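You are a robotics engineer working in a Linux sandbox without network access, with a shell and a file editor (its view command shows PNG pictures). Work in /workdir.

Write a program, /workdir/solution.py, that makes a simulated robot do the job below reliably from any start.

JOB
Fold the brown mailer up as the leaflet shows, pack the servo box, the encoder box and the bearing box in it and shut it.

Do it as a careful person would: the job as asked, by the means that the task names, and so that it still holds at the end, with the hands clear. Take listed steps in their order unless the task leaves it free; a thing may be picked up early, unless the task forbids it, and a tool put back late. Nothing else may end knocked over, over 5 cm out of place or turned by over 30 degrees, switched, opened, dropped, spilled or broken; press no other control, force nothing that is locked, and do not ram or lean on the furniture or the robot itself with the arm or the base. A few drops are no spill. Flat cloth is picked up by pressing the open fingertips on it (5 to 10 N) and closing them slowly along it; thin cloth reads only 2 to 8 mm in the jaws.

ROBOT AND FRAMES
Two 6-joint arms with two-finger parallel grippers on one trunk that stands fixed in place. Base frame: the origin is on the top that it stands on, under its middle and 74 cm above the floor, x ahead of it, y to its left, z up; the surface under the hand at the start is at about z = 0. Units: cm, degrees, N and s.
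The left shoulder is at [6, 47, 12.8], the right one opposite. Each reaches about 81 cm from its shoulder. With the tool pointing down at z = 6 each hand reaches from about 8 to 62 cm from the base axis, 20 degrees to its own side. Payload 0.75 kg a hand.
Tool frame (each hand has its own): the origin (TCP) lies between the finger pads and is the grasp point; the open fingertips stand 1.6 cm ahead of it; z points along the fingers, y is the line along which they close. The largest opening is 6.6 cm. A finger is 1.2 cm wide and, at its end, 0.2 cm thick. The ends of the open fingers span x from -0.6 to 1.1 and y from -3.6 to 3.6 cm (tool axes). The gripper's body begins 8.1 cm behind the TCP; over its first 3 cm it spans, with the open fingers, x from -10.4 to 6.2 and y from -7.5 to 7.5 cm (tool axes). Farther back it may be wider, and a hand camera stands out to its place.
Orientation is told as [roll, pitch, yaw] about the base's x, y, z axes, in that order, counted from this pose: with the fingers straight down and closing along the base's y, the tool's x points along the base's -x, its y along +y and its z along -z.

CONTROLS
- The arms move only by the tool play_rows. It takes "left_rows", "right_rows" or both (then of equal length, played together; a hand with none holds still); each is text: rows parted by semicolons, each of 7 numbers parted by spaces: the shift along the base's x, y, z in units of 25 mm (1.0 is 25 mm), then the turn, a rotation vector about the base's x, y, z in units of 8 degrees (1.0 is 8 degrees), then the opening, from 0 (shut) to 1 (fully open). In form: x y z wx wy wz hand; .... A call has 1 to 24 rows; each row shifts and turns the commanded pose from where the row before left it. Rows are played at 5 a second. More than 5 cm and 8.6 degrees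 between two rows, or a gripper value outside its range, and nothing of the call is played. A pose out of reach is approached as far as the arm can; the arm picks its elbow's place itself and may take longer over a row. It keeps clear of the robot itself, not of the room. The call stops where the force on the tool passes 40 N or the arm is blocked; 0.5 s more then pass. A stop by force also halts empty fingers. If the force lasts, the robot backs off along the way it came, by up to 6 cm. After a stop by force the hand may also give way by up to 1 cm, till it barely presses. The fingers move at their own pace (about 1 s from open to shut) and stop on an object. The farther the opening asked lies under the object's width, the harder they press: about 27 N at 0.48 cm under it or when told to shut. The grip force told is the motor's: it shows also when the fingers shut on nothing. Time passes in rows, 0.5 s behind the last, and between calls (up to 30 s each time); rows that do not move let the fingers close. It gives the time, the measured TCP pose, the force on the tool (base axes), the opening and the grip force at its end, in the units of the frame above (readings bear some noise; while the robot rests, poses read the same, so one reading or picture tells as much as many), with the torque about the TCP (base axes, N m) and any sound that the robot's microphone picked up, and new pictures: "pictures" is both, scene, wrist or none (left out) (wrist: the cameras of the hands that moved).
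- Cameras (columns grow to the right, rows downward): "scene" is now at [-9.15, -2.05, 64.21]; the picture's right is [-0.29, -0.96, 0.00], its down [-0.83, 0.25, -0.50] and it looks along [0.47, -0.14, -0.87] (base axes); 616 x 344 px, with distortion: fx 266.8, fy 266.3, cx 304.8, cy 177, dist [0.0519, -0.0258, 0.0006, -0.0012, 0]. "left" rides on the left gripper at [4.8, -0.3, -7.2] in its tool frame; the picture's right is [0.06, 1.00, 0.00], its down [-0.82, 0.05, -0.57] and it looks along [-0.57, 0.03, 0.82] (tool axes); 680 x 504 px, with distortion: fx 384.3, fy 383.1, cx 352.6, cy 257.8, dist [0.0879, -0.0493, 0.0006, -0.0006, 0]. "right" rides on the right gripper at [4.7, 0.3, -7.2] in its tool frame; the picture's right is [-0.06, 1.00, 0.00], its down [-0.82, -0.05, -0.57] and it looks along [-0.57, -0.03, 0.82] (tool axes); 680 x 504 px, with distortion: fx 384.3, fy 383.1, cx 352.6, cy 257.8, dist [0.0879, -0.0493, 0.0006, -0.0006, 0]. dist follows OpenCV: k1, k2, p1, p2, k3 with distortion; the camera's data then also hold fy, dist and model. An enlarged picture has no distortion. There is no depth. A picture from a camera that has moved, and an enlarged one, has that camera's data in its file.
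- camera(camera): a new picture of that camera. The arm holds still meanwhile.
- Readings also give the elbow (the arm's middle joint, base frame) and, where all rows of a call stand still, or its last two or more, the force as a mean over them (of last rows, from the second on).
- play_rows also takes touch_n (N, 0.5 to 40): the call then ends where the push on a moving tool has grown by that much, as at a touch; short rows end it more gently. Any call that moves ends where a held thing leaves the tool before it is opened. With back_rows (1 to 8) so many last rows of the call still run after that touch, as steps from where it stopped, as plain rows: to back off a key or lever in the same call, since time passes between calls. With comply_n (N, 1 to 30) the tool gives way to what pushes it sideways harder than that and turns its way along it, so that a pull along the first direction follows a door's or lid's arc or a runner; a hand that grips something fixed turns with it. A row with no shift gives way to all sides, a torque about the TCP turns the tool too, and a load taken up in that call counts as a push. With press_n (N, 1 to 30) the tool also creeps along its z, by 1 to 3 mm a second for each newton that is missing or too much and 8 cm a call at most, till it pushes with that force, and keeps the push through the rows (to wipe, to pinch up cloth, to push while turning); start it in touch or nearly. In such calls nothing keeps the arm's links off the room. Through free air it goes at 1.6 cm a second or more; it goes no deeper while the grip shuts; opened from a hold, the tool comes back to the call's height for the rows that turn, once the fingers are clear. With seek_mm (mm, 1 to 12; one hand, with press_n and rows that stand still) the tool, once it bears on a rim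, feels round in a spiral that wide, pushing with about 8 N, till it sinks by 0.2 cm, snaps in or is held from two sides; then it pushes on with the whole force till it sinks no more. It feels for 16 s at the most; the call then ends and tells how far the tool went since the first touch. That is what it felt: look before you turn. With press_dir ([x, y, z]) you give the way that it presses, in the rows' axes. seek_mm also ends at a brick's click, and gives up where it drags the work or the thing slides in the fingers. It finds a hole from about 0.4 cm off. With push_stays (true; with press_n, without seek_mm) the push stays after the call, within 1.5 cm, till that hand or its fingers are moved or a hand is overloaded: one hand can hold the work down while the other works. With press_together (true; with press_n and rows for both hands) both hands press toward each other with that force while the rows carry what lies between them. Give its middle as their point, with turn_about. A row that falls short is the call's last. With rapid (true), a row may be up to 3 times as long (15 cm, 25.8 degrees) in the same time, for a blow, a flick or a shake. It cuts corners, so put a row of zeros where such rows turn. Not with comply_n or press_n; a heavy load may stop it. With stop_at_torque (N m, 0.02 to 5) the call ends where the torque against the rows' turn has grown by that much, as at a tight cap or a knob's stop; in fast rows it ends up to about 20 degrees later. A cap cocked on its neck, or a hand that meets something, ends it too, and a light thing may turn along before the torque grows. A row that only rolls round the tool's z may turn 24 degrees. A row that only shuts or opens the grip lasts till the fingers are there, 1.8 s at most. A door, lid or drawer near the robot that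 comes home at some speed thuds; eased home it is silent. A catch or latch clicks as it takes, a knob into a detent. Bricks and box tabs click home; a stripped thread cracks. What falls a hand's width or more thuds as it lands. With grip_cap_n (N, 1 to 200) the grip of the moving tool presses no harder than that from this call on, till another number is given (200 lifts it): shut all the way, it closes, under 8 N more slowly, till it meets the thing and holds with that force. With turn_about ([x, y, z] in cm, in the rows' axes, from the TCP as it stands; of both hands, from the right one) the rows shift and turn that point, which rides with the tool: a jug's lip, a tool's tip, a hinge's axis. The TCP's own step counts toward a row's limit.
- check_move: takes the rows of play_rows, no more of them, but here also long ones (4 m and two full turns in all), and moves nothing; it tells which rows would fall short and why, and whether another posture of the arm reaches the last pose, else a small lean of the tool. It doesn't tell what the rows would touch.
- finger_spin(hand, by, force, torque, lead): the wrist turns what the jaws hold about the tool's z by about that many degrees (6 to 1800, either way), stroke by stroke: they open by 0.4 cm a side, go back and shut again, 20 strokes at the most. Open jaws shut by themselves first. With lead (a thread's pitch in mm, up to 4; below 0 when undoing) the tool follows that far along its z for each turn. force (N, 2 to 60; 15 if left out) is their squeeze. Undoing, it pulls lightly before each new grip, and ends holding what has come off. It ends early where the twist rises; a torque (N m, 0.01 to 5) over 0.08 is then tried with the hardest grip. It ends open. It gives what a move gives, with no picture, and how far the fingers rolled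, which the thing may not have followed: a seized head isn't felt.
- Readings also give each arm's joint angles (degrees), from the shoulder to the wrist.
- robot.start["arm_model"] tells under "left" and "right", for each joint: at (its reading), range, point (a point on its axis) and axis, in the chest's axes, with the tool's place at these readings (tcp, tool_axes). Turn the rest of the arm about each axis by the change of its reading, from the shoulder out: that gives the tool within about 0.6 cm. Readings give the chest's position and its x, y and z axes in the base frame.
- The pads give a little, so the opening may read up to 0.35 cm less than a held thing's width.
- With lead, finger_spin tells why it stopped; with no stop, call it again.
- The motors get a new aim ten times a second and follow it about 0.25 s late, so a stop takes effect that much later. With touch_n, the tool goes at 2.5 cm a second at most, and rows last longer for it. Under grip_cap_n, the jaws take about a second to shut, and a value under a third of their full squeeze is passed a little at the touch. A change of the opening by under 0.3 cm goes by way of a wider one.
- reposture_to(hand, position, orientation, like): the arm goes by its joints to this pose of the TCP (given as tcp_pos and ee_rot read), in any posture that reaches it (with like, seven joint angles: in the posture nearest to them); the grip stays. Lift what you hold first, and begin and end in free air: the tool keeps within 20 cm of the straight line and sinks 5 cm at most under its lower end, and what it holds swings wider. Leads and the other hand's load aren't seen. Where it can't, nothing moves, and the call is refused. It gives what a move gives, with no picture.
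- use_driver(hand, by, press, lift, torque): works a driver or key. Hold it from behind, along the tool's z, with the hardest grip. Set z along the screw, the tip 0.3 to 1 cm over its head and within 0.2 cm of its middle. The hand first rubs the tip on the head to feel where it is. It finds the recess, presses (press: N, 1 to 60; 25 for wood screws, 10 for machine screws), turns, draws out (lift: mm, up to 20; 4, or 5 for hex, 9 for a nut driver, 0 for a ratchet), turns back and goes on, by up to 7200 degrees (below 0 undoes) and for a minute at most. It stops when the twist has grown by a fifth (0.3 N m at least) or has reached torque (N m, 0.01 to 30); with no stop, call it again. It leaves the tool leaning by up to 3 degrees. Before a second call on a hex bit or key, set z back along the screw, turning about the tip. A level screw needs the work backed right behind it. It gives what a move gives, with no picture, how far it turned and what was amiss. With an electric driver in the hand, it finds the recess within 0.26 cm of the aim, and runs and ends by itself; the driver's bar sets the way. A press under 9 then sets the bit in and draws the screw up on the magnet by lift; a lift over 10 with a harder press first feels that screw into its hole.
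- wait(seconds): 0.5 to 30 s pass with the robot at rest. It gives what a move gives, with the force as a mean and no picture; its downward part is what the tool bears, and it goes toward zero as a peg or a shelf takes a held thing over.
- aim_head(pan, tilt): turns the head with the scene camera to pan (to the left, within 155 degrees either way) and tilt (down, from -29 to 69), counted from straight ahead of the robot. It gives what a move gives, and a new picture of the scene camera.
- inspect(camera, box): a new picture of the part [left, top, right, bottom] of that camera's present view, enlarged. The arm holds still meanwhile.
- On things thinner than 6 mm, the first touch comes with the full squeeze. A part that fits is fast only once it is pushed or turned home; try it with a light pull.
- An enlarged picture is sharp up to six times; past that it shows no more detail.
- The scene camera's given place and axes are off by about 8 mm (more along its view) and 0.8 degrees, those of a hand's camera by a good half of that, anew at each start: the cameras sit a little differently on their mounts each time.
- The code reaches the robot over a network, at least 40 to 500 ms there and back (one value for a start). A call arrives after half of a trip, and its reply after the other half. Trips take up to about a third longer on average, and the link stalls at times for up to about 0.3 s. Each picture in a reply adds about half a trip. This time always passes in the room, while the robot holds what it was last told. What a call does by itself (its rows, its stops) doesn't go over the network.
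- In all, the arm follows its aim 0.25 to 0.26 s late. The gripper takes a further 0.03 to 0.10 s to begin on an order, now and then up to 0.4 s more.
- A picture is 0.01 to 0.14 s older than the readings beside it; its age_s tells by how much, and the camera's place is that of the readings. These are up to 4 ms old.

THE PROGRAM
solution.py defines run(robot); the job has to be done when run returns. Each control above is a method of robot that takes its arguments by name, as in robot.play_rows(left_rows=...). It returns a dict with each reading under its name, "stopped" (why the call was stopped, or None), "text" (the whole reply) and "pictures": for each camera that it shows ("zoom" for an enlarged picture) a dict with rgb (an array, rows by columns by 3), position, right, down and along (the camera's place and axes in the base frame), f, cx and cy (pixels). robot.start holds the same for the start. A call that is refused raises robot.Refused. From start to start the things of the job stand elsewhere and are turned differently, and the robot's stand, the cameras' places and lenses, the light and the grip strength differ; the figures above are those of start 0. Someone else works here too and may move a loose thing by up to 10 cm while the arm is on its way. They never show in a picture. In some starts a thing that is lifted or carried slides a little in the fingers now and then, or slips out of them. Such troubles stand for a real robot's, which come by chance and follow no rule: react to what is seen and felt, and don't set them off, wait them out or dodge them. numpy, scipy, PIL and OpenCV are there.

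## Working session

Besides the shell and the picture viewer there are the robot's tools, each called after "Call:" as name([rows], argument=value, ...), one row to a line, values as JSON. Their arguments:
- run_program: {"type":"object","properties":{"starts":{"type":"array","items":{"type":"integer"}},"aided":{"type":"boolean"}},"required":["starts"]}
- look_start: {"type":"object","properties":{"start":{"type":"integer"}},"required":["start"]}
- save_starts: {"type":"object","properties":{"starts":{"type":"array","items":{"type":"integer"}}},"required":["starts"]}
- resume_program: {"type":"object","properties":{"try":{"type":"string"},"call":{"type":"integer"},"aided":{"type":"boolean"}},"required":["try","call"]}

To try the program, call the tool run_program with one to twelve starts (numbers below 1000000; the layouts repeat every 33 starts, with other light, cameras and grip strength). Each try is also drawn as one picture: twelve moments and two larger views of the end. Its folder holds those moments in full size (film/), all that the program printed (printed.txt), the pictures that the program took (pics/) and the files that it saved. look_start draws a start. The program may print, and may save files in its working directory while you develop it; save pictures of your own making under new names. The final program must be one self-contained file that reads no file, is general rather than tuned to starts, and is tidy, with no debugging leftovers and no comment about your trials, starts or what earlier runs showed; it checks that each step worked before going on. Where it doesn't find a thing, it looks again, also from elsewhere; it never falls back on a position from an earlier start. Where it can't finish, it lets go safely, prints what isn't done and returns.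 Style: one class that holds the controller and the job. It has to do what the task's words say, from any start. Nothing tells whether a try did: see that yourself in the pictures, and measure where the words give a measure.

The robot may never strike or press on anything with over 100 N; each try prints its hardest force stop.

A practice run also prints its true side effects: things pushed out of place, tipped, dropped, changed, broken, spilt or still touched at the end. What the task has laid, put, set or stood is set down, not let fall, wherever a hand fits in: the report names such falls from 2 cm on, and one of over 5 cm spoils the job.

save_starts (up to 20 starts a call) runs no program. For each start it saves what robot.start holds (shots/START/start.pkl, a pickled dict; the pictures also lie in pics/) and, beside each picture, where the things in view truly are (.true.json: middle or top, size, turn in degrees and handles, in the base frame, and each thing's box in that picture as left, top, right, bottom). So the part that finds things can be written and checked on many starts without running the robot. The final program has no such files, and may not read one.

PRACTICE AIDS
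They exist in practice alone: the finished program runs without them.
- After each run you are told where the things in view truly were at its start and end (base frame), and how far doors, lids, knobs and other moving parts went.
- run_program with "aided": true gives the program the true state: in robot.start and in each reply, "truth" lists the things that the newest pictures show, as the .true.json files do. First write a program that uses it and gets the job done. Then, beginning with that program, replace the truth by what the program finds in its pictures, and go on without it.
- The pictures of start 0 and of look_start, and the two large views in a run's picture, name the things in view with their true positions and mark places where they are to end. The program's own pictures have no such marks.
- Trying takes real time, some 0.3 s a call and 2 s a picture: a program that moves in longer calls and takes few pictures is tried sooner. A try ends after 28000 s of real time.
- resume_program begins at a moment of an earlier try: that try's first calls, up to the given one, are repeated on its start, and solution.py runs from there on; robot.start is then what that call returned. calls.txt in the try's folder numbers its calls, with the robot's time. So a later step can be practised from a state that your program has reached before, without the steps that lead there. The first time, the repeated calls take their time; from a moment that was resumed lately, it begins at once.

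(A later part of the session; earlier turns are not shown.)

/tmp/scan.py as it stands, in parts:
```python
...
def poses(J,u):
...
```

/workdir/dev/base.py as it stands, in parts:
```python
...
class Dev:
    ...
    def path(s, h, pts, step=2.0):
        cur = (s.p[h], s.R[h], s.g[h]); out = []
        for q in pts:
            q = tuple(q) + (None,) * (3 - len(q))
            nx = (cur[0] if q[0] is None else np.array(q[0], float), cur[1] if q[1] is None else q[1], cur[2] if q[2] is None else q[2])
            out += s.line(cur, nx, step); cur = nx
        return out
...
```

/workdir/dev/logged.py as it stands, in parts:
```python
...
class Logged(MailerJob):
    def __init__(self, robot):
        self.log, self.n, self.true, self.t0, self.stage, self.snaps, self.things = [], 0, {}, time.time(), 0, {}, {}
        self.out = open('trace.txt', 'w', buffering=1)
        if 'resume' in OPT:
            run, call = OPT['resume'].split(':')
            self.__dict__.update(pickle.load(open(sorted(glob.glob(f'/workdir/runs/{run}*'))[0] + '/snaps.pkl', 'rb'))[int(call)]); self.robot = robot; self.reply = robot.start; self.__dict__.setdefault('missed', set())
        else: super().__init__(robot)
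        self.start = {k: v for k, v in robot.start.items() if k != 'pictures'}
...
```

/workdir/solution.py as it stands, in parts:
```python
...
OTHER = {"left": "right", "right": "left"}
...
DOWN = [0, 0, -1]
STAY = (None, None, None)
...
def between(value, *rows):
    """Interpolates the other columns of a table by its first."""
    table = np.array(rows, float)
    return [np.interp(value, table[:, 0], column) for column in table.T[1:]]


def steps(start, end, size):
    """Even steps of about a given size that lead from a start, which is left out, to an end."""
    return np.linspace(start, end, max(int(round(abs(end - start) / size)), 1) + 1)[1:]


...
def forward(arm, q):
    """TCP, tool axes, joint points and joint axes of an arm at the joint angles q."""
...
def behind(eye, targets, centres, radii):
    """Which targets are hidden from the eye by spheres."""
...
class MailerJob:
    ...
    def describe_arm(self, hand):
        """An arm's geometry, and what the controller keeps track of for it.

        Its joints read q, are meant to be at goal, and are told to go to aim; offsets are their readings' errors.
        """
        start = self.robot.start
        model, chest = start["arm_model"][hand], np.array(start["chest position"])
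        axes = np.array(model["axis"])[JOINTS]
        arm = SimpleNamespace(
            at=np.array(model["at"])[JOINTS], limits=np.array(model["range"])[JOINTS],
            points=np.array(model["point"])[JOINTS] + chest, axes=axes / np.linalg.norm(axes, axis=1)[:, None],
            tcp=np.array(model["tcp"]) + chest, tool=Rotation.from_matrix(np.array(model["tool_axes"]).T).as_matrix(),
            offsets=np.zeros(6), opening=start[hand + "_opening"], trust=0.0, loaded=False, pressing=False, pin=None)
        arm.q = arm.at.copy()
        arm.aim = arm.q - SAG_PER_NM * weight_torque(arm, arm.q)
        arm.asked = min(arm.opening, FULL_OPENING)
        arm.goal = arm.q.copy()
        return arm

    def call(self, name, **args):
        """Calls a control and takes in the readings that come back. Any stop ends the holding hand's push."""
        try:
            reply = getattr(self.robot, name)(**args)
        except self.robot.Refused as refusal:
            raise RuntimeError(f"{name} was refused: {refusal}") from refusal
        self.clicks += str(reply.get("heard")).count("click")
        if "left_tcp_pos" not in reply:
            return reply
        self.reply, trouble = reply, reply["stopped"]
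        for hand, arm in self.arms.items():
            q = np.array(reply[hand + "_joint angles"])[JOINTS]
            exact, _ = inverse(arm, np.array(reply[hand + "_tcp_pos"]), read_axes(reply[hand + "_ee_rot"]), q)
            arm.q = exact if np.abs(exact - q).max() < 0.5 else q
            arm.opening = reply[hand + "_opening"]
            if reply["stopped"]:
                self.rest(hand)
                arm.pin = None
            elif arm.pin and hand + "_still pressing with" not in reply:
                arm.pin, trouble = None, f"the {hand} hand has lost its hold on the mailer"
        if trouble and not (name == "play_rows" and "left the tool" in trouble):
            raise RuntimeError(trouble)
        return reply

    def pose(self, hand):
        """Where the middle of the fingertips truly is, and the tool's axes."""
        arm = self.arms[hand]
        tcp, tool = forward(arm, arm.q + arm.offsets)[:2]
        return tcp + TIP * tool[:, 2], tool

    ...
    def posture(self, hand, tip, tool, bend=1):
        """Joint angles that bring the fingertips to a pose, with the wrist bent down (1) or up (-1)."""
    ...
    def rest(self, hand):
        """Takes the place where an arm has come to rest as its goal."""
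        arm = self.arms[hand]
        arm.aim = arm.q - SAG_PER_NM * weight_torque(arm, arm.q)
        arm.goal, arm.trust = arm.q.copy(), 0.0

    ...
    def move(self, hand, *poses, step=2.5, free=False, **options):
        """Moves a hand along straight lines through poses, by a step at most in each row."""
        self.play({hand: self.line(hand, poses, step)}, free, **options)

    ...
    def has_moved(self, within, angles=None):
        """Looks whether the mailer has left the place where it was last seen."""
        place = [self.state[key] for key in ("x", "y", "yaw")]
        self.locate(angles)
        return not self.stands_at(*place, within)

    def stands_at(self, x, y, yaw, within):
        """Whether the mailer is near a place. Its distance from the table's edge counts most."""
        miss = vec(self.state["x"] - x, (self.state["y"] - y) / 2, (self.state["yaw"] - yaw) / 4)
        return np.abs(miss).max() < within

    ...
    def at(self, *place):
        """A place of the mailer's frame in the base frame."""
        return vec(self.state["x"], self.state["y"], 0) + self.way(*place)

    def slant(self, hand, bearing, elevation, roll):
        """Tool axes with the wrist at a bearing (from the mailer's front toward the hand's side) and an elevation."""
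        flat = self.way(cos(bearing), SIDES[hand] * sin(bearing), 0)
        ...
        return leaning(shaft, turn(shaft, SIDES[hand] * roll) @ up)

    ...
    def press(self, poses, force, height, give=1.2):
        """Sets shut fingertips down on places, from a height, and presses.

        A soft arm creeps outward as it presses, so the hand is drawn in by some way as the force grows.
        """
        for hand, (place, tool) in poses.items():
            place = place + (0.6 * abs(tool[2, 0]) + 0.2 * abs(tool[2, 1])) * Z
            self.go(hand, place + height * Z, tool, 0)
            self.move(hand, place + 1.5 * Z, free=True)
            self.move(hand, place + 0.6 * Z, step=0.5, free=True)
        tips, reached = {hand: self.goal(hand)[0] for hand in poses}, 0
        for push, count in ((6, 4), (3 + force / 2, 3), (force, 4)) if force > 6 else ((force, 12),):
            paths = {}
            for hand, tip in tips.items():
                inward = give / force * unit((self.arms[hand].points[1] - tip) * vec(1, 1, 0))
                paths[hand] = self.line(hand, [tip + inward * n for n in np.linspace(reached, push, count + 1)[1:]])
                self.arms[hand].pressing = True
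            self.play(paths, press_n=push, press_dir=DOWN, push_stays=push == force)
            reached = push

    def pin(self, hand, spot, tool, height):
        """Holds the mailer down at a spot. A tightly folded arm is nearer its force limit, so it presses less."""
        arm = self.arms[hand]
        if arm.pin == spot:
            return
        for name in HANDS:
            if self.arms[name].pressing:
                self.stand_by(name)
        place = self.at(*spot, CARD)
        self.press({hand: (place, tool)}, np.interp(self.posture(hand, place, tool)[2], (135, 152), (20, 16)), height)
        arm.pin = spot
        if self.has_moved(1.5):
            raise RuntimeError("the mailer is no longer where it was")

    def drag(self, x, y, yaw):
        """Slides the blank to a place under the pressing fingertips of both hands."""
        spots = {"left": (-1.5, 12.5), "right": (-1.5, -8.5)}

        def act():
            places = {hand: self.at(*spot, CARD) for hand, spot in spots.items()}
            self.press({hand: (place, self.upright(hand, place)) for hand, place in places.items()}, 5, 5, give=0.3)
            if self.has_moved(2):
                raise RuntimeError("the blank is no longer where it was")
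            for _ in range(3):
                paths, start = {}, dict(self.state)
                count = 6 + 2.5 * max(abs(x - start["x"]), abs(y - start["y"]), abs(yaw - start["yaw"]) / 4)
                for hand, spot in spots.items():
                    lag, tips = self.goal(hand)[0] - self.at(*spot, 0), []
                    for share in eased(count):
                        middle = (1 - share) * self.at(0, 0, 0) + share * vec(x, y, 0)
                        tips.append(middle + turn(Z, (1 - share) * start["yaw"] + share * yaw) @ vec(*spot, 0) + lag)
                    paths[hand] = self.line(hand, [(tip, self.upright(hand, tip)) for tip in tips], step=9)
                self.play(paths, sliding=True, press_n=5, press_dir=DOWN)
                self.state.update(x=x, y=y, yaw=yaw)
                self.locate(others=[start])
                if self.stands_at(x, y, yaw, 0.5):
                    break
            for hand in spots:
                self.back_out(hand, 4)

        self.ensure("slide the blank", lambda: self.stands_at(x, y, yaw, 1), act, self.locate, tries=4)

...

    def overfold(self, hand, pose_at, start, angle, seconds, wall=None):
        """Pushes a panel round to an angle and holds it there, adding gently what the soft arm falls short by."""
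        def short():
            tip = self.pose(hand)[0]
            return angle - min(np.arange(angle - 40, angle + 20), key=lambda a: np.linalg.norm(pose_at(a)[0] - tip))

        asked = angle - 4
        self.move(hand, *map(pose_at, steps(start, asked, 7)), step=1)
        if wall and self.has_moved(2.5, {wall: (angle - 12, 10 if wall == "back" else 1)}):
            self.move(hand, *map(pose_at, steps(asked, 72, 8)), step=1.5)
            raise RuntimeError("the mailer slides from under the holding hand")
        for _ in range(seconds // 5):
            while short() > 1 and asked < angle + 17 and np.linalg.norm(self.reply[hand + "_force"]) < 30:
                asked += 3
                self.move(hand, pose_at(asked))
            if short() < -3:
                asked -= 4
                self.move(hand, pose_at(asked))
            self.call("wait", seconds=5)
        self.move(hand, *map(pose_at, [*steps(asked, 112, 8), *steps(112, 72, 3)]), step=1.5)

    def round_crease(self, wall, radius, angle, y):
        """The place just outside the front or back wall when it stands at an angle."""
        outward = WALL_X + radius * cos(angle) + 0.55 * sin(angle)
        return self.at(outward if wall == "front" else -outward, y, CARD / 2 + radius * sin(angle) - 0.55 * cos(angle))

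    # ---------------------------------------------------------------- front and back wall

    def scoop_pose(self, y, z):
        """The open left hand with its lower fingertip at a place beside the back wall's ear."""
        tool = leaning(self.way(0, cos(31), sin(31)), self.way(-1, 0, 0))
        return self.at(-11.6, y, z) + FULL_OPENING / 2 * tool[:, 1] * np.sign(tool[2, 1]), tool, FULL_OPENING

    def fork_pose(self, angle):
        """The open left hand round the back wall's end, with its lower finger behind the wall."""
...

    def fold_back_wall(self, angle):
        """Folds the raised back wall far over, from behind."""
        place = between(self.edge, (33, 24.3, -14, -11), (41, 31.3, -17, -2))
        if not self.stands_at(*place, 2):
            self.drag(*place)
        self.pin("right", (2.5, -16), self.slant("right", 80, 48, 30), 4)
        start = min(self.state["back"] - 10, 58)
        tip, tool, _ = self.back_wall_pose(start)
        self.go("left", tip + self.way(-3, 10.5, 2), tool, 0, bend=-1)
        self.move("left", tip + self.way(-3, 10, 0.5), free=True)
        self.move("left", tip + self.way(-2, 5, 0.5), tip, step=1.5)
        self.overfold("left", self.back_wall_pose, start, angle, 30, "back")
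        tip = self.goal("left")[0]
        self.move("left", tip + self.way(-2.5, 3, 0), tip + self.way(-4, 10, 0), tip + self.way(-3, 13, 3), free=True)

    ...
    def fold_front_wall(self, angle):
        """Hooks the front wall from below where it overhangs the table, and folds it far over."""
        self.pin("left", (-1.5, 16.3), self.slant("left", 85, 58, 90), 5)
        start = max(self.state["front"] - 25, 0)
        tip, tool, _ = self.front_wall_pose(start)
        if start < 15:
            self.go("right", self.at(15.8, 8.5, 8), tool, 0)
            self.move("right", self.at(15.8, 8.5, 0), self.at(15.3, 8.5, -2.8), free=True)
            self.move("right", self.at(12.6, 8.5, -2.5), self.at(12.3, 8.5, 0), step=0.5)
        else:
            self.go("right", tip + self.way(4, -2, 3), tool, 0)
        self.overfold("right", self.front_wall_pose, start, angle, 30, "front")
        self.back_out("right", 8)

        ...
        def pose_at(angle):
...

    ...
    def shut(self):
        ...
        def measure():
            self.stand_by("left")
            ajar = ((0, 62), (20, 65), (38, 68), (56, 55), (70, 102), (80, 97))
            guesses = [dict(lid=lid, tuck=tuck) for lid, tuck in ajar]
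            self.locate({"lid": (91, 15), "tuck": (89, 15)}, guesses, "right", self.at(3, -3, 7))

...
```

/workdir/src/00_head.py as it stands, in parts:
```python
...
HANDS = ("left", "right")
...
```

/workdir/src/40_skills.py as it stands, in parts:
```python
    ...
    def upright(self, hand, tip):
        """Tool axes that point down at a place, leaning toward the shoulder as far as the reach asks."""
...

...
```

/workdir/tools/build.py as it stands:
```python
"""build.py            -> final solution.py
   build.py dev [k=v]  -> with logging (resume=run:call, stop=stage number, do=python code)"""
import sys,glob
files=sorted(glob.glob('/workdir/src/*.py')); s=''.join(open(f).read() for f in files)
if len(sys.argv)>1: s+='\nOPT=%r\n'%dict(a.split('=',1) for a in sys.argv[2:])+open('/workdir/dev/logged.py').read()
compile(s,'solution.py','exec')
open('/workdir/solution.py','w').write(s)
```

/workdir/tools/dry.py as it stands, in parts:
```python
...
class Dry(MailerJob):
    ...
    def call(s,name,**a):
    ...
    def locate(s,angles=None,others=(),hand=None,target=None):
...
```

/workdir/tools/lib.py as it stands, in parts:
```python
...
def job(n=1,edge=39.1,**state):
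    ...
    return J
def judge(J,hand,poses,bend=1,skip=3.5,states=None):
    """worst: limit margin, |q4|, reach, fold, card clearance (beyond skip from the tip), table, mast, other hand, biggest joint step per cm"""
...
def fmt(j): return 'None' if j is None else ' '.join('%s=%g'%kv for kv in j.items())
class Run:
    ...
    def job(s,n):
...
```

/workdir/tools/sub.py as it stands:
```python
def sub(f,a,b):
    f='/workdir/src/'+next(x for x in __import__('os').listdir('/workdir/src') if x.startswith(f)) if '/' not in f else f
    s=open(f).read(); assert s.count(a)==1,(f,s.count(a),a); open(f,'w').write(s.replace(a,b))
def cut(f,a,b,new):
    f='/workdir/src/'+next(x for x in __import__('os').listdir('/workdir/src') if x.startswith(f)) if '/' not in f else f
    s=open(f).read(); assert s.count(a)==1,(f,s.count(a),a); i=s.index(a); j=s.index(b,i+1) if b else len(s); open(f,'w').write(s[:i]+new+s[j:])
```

```bash
cd /workdir; cat > /tmp/forces.py <<'EOF'
exec(open('/workdir/tools/lib.py').read())
import os,collections
P=collections.defaultdict(list); M=collections.defaultdict(list)
for d in sorted(glob.glob('/workdir/runs/0[67]*')):
    if not os.path.exists(d+'/log.pkl') or d<'/workdir/runs/064': continue
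    R=Run(os.path.basename(d)+'/'); edge=round(R.snaps[max(R.snaps)]['edge']); cls='near' if edge<36 else 'far'
    cur={}
    for i,e in enumerate(R.log):
        if 'left_force' not in e: continue
        for h in HANDS:
            F=np.linalg.norm(e[h+'_force']); q=e['arms'][h][0]
            if e['args'].get('push_stays') and h+'_rows' in e['args']:
                nxt=next((w for x in R.log[i+1:i+14] for w in x['who'] if w not in ('look','look_at','go','locate','peer','back_out','stand_by','press','pin','attempt','has_moved','measure_end')),'?')
                cur[h]=[(cls,h,nxt),q[2],F,e['args']['press_n']]; P[cur[h][0]].append(cur[h])
            if h+'_still pressing with' in e and h in cur: cur[h][2]=max(cur[h][2],F)
            elif h+'_rows' in e['args']: M[cls,h,'/'.join(e['who'])].append((F,q[2]))
for k,v in sorted(P.items()):
    a=np.array([x[1:] for x in v]); print(k,len(v),'fold %.0f..%.0f'%(a[:,0].min(),a[:,0].max()),'ask %.0f'%np.median(a[:,2]),'F med %.0f max %.0f'%(np.median(a[:,1]),a[:,1].max()))
for k,v in sorted(M.items()):
    a=np.array(v)
    if a[:,0].max()>31: print(k,len(v),'F p90 %.0f max %.0f'%(np.percentile(a[:,0],90),a[:,0].max()),'n>33: %d'%(a[:,0]>33).sum(),'fold at max %.0f'%a[a[:,0].argmax(),1])
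EOF
python3 /tmp/forces.py; grep -h STOP runs/06[4-9]*/trace.txt runs/07*/trace.txt | grep -v 'held thing' | sed 's/^#[0-9]* //; s/in row [0-9]*//' | cut -c1-90 | sort | uniq -c; cat runs/076*/printed.txt runs/080*/printed.txt | cut -c1-120 | sort | uniq -c
```

```text
      1 STOP ['ear', '<module>']  (left hand): the force on the tool passed its limit at 40 N (the
      3 STOP ['fold_back_wall', 'attempt']  (left hand): the force on the tool passed its limit at
      1 STOP ['go', 'fold_back_wall']  (left hand): the force on the tool passed its limit at 40 N
      1 STOP ['go', 'fold_back_wall'] (right hand): the force on the tool passed its limit at 40 N
      2 STOP ['overfold', 'fold_ear']  (left hand): the force on the tool passed its limit at 40 N
     12 STOP ['prop_side', 'roll_side']  (left hand): the force on the tool passed its limit at 40
      1 STOP ['roll_side', 'attempt']  (right hand): the force on the tool passed its limit at 44 
      1 STOP ['roll_side', 'attempt']  (right hand): the force on the tool passed its limit at 45 
      2 STOP ['roll_side', 'attempt']  (right hand): the force on the tool passed its limit at 47 
      1 STOP ['roll_side', 'attempt']  (right hand): the force on the tool passed its limit at 48 
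      1 STOP ['roll_side', 'attempt']  (right hand): the force on the tool passed its limit at 50 
      1 STOP ['roll_side', 'attempt']  (right hand): the force on the tool passed its limit at 51 
      1 Stopped, could not clear the boxes away. Not done: making room on the table, raising the front and back wall, folding th
      1 Stopped, could not fold the back wall up. Not done: raising the front and back wall, folding the ears, locking the side 
      1 Stopped, could not lift the back wall. Not done: raising the front and back wall, folding the ears, locking the side wal
      1 Stopped, could not shut the lid. Not done: shutting the lid.
      1 Stopped, the mailer is not seen as it should be. Not done: raising the front and back wall, folding the ears, locking th
     15 The mailer is folded, packed and shut.
      6 Trying to clear the boxes away: the bearing box is no longer where it was.
      1 Trying to fold the back wall up: stopped in row 1 (right hand): the force on the tool passed its limit at 40 N (the read
      1 Trying to fold the back wall up: stopped in row 10 (right hand): the force on the tool passed its limit at 40 N (the rea
      1 Trying to fold the back wall up: stopped in row 12 (right hand): the force on the tool passed its limit at 40 N (the rea
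      1 Trying to fold the back wall up: stopped in row 5 (right hand): the force on the tool passed its limit at 40 N (the read
      1 Trying to fold the back wall up: stopped in row 7 (right hand): the force on the tool passed its limit at 40 N (the read
      2 Trying to fold the front wall up: the mailer is not seen as it should be.
      3 Trying to lift the back wall: the left hand falls short of its way.
      3 Trying to pack the servo box: the servo box is no longer where it was.Traceback (most recent call last):
  File "/tmp/forces.py", line 6, in <module>
    R=Run(os.path.basename(d)+'/'); edge=round(R.snaps[max(R.snaps)]['edge']); cls='near' if edge<36 else 'far'
                                                       ~~~^^^^^^^^^
ValueError: max() iterable argument is empty
```

```bash
cd /workdir; sed -i "s/R=Run(os.path.basename(d)+'\/'); edge=/R=Run(os.path.basename(d)+'\/')\n    if not R.snaps: continue\n    edge=/" /tmp/forces.py; python3 /tmp/forces.py; grep -l "servo box is no longer" runs/0[78]*/printed.txt
```

```text
('far', 'left', 'drag') 68 fold 89..121 ask 5 F med 9 max 16
('far', 'left', 'draw_out') 12 fold 143..149 ask 8 F med 10 max 21
('far', 'left', 'fold_ear') 34 fold 98..100 ask 20 F med 27 max 28
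('far', 'left', 'fold_front_wall') 34 fold 103..107 ask 20 F med 29 max 33
('far', 'left', 'fold_tuck') 27 fold 102..104 ask 20 F med 27 max 30
('far', 'left', 'hook_side') 17 fold 82..87 ask 20 F med 26 max 28
('far', 'left', 'roll_side') 22 fold 81..87 ask 20 F med 25 max 27
('far', 'right', 'drag') 68 fold 111..133 ask 5 F med 11 max 15
('far', 'right', 'draw_out') 10 fold 144..148 ask 8 F med 14 max 17
('far', 'right', 'fold_back_wall') 34 fold 140..145 ask 19 F med 30 max 31
('far', 'right', 'fold_ear') 35 fold 98..100 ask 20 F med 27 max 30
('far', 'right', 'fold_wing') 28 fold 97..100 ask 20 F med 28 max 31
('far', 'right', 'hook_side') 27 fold 81..88 ask 20 F med 26 max 27
('far', 'right', 'lift_back_wall') 34 fold 90..96 ask 20 F med 26 max 28
('far', 'right', 'prop_side') 12 fold 83..87 ask 20 F med 23 max 25
('far', 'right', 'roll_side') 17 fold 81..86 ask 20 F med 26 max 27
('near', 'left', 'drag') 30 fold 82..142 ask 5 F med 9 max 18
('near', 'left', 'draw_out') 1 fold 150..150 ask 8 F med 14 max 14
('near', 'left', 'fold_ear') 14 fold 101..116 ask 20 F med 27 max 28
('near', 'left', 'fold_front_wall') 14 fold 109..113 ask 20 F med 29 max 31
('near', 'left', 'fold_tuck') 13 fold 102..107 ask 20 F med 27 max 29
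('near', 'left', 'hook_side') 7 fold 98..112 ask 20 F med 27 max 28
('near', 'left', 'roll_side') 6 fold 98..99 ask 20 F med 27 max 28
('near', 'left', 'square_walls') 3 fold 101..103 ask 20 F med 26 max 26
('near', 'right', 'drag') 30 fold 99..140 ask 5 F med 11 max 20
('near', 'right', 'draw_out') 9 fold 143..148 ask 8 F med 19 max 22
('near', 'right', 'fold_back_wall') 18 fold 154..157 ask 16 F med 31 max 39
('near', 'right', 'fold_ear') 15 fold 102..115 ask 20 F med 27 max 28
('near', 'right', 'fold_wing') 13 fold 99..104 ask 20 F med 28 max 30
('near', 'right', 'hook_side') 7 fold 98..111 ask 20 F med 27 max 28
('near', 'right', 'lift_back_wall') 15 fold 106..126 ask 20 F med 28 max 30
('near', 'right', 'roll_side') 6 fold 98..99 ask 20 F med 27 max 29
('far', 'left', 'overfold/fold_back_wall') 346 F p90 27 max 34 n>33: 2 fold at max 86
('far', 'left', 'rub_down/roll_side') 246 F p90 19 max 35 n>33: 2 fold at max 84
('far', 'left', 'stow/attempt') 64 F p90 29 max 31 n>33: 0 fold at max 55
('far', 'left', 'stow/pack') 96 F p90 29 max 32 n>33: 0 fold at max 53
('far', 'right', 'press/pin') 748 F p90 19 max 33 n>33: 0 fold at max 141
('far', 'right', 'roll_side/attempt') 109 F p90 25 max 39 n>33: 7 fold at max 78
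('far', 'right', 'rub_down/roll_side') 130 F p90 23 max 33 n>33: 1 fold at max 85
('near', 'left', 'lift_back_wall/attempt') 72 F p90 25 max 33 n>33: 1 fold at max 98
('near', 'left', 'overfold/fold_back_wall') 153 F p90 30 max 35 n>33: 2 fold at max 102
('near', 'left', 'stow/attempt') 35 F p90 30 max 32 n>33: 0 fold at max 54
('near', 'left', 'stow/pack') 36 F p90 30 max 32 n>33: 0 fold at max 55
('near', 'right', 'press/pin') 296 F p90 17 max 34 n>33: 2 fold at max 157
('near', 'right', 'rub_down/roll_side') 52 F p90 19 max 34 n>33: 1 fold at max 86
runs/076_start28/printed.txt
runs/080_start51/printed.txt
```

```bash
cd /workdir; cat > /tmp/edit2.py <<'EOF'
exec(open('/workdir/tools/sub.py').read())
sub('40','''self.locate({"lid": (91, 15), "tuck": (89, 15)}, guesses, "right", self.at(3, -3, 7))''',
 '''self.locate({"lid": (91, 15), "tuck": (89, 15), "front": (88, 3)}, guesses, "right", self.at(3, -3, 7))''')
sub('40','''        for hand, (place, tool) in poses.items():
            place = place + (0.6''','''        if any(place[0] > self.edge + 1 for place, _ in poses.values()):
            raise RuntimeError("the place to press on hangs over the table's edge")
        for hand, (place, tool) in poses.items():
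            place = place + (0.6''')
sub('40','''        """Holds the mailer down at a spot. A tightly folded arm is nearer its force limit, so it presses less."""''',
'''        """Holds the mailer down at a spot, less hard with a tightly folded arm or one that was overloaded there."""''')
sub('40','''        self.press({hand: (place, tool)}, np.interp(self.posture(hand, place, tool)[2], (135, 152), (20, 16)), height)
''','''        force = np.interp(self.posture(hand, place, tool)[2], (135, 152), (20, 16)) * 0.8 ** arm.overloads.count(spot)
        self.press({hand: (place, tool)}, force, height)
''')
sub('20','''trust=0.0, loaded=False, pressing=False, pin=None)''','''trust=0.0, loaded=False, pressing=False, pin=None,
            overloads=[])''')
sub('20','''                self.rest(hand)
                arm.pin = None
''','''                self.rest(hand)
                if f"({hand} hand): the force" in reply["stopped"]:
                    arm.overloads.append(arm.pin)
                arm.pin = None
''')
sub('40','''        spots = {"left": (-1.5, 12.5), "right": (-1.5, -8.5)}
''','''        ahead = -1.5 if self.state["back"] < 70 else 1.5
        spots = {"left": (ahead, 12.5), "right": (ahead, -8.5)}
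''')
cut('40','    def overfold(','    def round_crease(','''    def overfold(self, hand, pose_at, start, angle, seconds, wall=None):
        """Pushes a panel round to an angle and holds it there, adding gently what the soft arm falls short by.

        Bent card would fling the mailer about, so even after a mishap it is held down while the panel comes back.
        """
        def reached():
            tip = self.pose(hand)[0]
            return min(range(int(start), angle + 20), key=lambda a: np.linalg.norm(pose_at(a)[0] - tip))

        asked, holder = angle - 4, self.arms[OTHER[hand]]
        try:
            self.move(hand, *map(pose_at, steps(start, asked, 7)), step=1)
            if wall and self.has_moved(2.5, {wall: (angle - 12, 10 if wall == "back" else 1)}):
                raise RuntimeError("the mailer slides from under the holding hand")
            for _ in range(seconds // 5):
                while reached() < angle - 1 and asked < angle + 17 and np.linalg.norm(self.reply[hand + "_force"]) < 30:
                    asked += 3
                    self.move(hand, pose_at(asked))
                if reached() > angle + 3:
                    asked -= 4
                    self.move(hand, pose_at(asked))
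                self.call("wait", seconds=5)
        except RuntimeError:
            asked = reached()
            if holder.pressing and not holder.pin:
                self.move(OTHER[hand], *[STAY] * 5, press_n=12, press_dir=DOWN, push_stays=True)
            raise
        finally:
            if wall:
                self.state[wall] = min(asked, 85)
            way_back = [pose_at(a) for a in (*steps(asked, 112, 8), *steps(112, 72, 3)) if a < asked]
            self.move(hand, *way_back, step=1.5)

''')
cut('40','    def fold_back_wall(','        start = min(self.state["back"] - 10, 58)','''    def place_for_walls(self):
        """Slides the blank to where the left hand gets behind its back wall and its front wall overhangs."""
        place = between(self.edge, (33, 24.3, -14, -11), (41, 31.3, -17, -2))
        if not self.stands_at(*place, 2 if self.state["back"] < 70 else 3):
            self.drag(*place)

    def fold_back_wall(self, angle):
        """Folds the raised back wall far over, from behind. Near its own base the holding hand leans forward."""
        self.place_for_walls()
        y, *slant = between(self.edge, (34, -17, 52, 44, 60), (38, -16, 80, 48, 30))
        self.pin("right", (2.5, y), self.slant("right", *slant), 4)
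''')
sub('40','''        self.pin("left", (-1.5, 16.3), self.slant("left", 85, 58, 90), 5)
''','''        if self.state["front"] < 15:
            self.place_for_walls()
        self.pin("left", (-1.5, 16.3), self.slant("left", 85, 58, 90), 5)
''')
EOF
python3 /tmp/edit2.py; sed -i "s/self.__dict__.setdefault('missed', set())/self.__dict__.setdefault('missed', set()); [vars(a).setdefault('overloads', []) for a in self.arms.values()]/" dev/logged.py; python3 tools/build.py; awk 'length>120' solution.py; cat tools/dry.py
```

```text
"""dry.py starts... : the whole job against a perfect robot and perfect outcomes (reach, planner, clearance)"""
exec(open('/workdir/tools/lib.py').read())
import os,inspect,traceback
EDGES=dict(enumerate((39.9,39.1,39.3,39.5,34.4,39.1,38.3,34.3,39.2,38.7,34,33.8,39.1,38.9,38.7,39.3,39.5,38.9,33.6,38.8,29.4,34.5,39,39,39,39,39,39,39,39)))
SAID=set()
class Dry(MailerJob):
    def __init__(s,n):
        d=pickle.load(open(f'/workdir/shots/{n}/start.pkl','rb')); super().__init__(SimpleNamespace(start=d)); s.n=n; s.calls=s.pics=0; s.said=set()
        T=json.load(open(glob.glob(f'/workdir/shots/{n}/pics/*scene.true.json')[0])); s.T=T if isinstance(T,list) else T.get('things',T)
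        s.boxes={t['name']:SimpleNamespace(place=vec(*t['centre'][:2],0),yaw=t['yaw']) for t in s.T if t['name'] in BOXES}
    def who(s): return [f.function for f in inspect.stack(0)[2:9] if f.function not in('call','play','move','<lambda>','act','ensure')][:2]
    def call(s,name,**a):
        s.calls+=1
        if name=='reposture_to': s.arms[a['hand']].q=np.array(a['like'])[JOINTS]
        if name=='aim_head': return s.robot.start
    def look(s,c,box=None): s.pics+=1
    def look_at(s,p): s.pics+=1
    def play(s,paths,free=False,**o):
        if o.get("grip_cap_n"): s.clicks=2
        s.sum=getattr(s,'sum',0)+sum(np.abs(q).sum()+op for p in paths.values() for q,op in p)+free+len(repr(o))
        for h,p in paths.items():
            a=s.arms[h]; qs=np.array([q for q,_ in p]); reach=max(np.linalg.norm(forward(a,q)[2][4]-a.points[1]) for q in qs); w=[]
            if reach>56.5 and 'stand_by' not in s.who(): w+=['reach %.0f'%reach]
            if np.abs(qs[:,4]).min()<11.5: w+=['q4 %.0f'%np.abs(qs[:,4]).min()]
            if qs[:,2].max()>162: w+=['folded %.0f'%qs[:,2].max()]
            if np.abs(np.diff(np.vstack([a.q,qs]),axis=0)).max()>17: w+=['jump']
            b=s.arms[OTHER[h]]; C,R=arm_spheres(b,b.q,b.opening); g=m=99
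            for q,op in p[::2]+p[-1:]:
                c,r=arm_spheres(a,q,op); g=min(g,(cdist(c,C)-R-r[:,None]).min()); m=min(m,(np.hypot(c[:,0],c[:,1])-r).min())
            if g<.5 and len(paths)==1: w+=['hands %.1f'%g]
            if m<4.5: w+=['mast %.1f'%m]
            if w and (h,*s.who(),w[0][:4]) not in SAID: SAID.add((h,*s.who(),w[0][:4])); print('  ',s.n,h,s.who(),*w,qs[-1].round())
            if os.environ.get('V'): print('     ',h,s.who(),len(p),qs[-1].round())
            a.q=a.goal=p[-1][0]; a.asked=a.opening=p[-1][1]
            if a.asked==0: a.opening=BOXES[s.held].width if a.loaded or 'pick' in s.who() else .3 if "shift" in [f.function for f in inspect.stack(0)[:10]] else 0
        s.calls+=(len(p)+23)//24
    def prepare(s):
        s.cameras={h:s.view(h,s.robot.start['pictures'][h]) for h in HANDS}; s.state=true_state(s.T,s.state)
        for h in HANDS: s.stand_by(h)
        if os.environ.get('CAL'):
            for h in HANDS:
                for p in s.calibration_poses(h,9): s.go(h,*p,6.6)
                s.stand_by(h)
        s.edge=float(os.environ.get("EDGE") or EDGES[s.n])
    def locate(s,angles=None,others=(),hand=None,target=None):
        s.best_state=lambda v,g,sp:(s.state,1); super().locate(angles,others,hand,target)
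    def find_boxes(s,names): s.pics+=1; return {n:s.boxes[n] for n in names}
    def spot_box(s,v,name,*a,**k): return s.boxes[name]
    def pick(s,hand,name,*a): s.held=name; return super().pick(hand,name,*a)
    def draw_out(s,*a): print("  ",s.n,"draw_out"); return super().draw_out(*a)
    def set_down(s,hand,tip,*a):
        super().set_down(hand,tip,*a); y=s.pose(hand)[1][:,1]; s.boxes[s.held]=SimpleNamespace(place=tip*vec(1,1,0),yaw=np.degrees(np.arctan2(y[1],y[0]))+90)
    def ensure(s,what,done,act,measure,**k):
        def w():
            try: act()
            except RuntimeError as e: print('  ',s.n,'TROUBLE',what,e,[f.name for f in traceback.extract_tb(e.__traceback__)][1:6]); raise
        super().ensure(what,done,w,measure,**k)
for n in map(int,sys.argv[1:]):
    t=time.time(); J=Dry(n); J.run(); print(n,'calls',J.calls,'pics',J.pics,'sum %.3f'%J.sum,'%.0fs'%(time.time()-t),flush=True)
```

```bash
cd /workdir; sed -i 's/29.4,34.5,39,39,39,39,39,39,39,39)))/29.4,34.5,39,39,39,39,39,39,39,39,39,34,38.4)))/' tools/dry.py; (python3 tools/dry.py 20 31 1 > /tmp/d0.txt 2>&1 &  python3 tools/dry.py 10 7 32 > /tmp/d1.txt 2>&1; wait); cat /tmp/d0.txt /tmp/d1.txt; cat > /tmp/scan3.py <<'EOF'
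exec(open('/workdir/tools/lib.py').read())
for edge in (29,34,39):
    pl=between(edge,(33,24.3,-14,-11),(41,31.3,-17,-2))
    for dx,dy,dyaw in ((0,0,0),(4,-2,-15),(-4,3,10)):
        J=job(4,edge,x=pl[0]+dx,y=pl[1]+dy,yaw=pl[2]+dyaw,back=88)
        for h,spot in (('left',(1.5,12.5)),('right',(1.5,-8.5))):
            tip=J.at(*spot,.5); print(edge,dx,h,fmt(judge(J,h,[(tip,J.upright(h,tip),0)])))
EOF
python3 /tmp/scan3.py | sed 's/mast=.*//'
```

```text
   20 left ['fold_ear', 'fold'] jump [ 64.   0. 149. 128.  26. -59.]
   20 right ['fold_ear', 'fold'] jump [ 64.   0. 149. 128.  26. -59.]
The mailer is folded, packed and shut.
20 calls 438 pics 88 sum 931422.581 20s
   31 left ['stow', 'w'] reach 57 [63. 40. 56. 17. 87. 61.]
The mailer is folded, packed and shut.
31 calls 434 pics 88 sum 904463.183 21s
The mailer is folded, packed and shut.
1 calls 431 pics 86 sum 914369.434 20s
   10 draw_out
   10 left ['stow', 'w'] reach 57 [63. 40. 56. 17. 87. 61.]
The mailer is folded, packed and shut.
10 calls 445 pics 89 sum 923401.410 19s
The mailer is folded, packed and shut.
7 calls 425 pics 84 sum 924653.906 19s
The mailer is folded, packed and shut.
32 calls 443 pics 90 sum 924618.248 20s
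29 0 left lim=42.7 q4=27.1 reach=44.2 fold=97.6 card=-0.4 table=2.7 
29 0 right lim=48.7 q4=45.7 reach=31.2 fold=129.3 card=2.1 table=3.6 
29 4 left lim=35 q4=23.3 reach=47.9 fold=86.7 card=-1.5 table=4.5 
29 4 right lim=48.5 q4=45.8 reach=31.1 fold=129.5 card=2.6 table=3.6 
29 -4 left lim=48.9 q4=31.1 reach=41 fold=106.1 card=0.8 table=3 
29 -4 right lim=50.2 q4=44.6 reach=31.8 fold=127.8 card=1.9 table=3.6 
34 0 left lim=42.1 q4=26.7 reach=44.5 fold=96.7 card=-0.5 table=2.6 
34 0 right lim=49.1 q4=45.4 reach=31.4 fold=128.9 card=2.1 table=3.6 
34 4 left lim=34.1 q4=24 reach=48.4 fold=85.1 card=-1.5 table=2.3 
34 4 right lim=49 q4=45.5 reach=31.3 fold=129 card=2.5 table=3.6 
34 -4 left lim=48.4 q4=30.7 reach=41.3 fold=105.3 card=0.8 table=2.9 
34 -4 right lim=50.5 q4=44.4 reach=32 fold=127.5 card=1.8 table=3.6 
39 0 left lim=38.6 q4=24.9 reach=46.2 fold=91.9 card=-0.5 table=2.5 
39 0 right lim=51.9 q4=43.5 reach=32.6 fold=126.1 card=1.6 table=3.5 
39 4 left lim=29.3 q4=28.3 reach=51.2 fold=75.9 card=-1.5 table=2.3 
39 4 right lim=52 q4=43.4 reach=32.6 fold=126 card=2 table=3.5 
39 -4 left lim=45.2 q4=28.6 reach=42.9 fold=101.1 card=1 table=2.8 
39 -4 right lim=52.6 q4=43 reach=32.9 fold=125.4 card=1.5 table=3.5 
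```

```bash
cd /workdir
python3 tools/build.py dev stop=2
```

```text
(no output)
```

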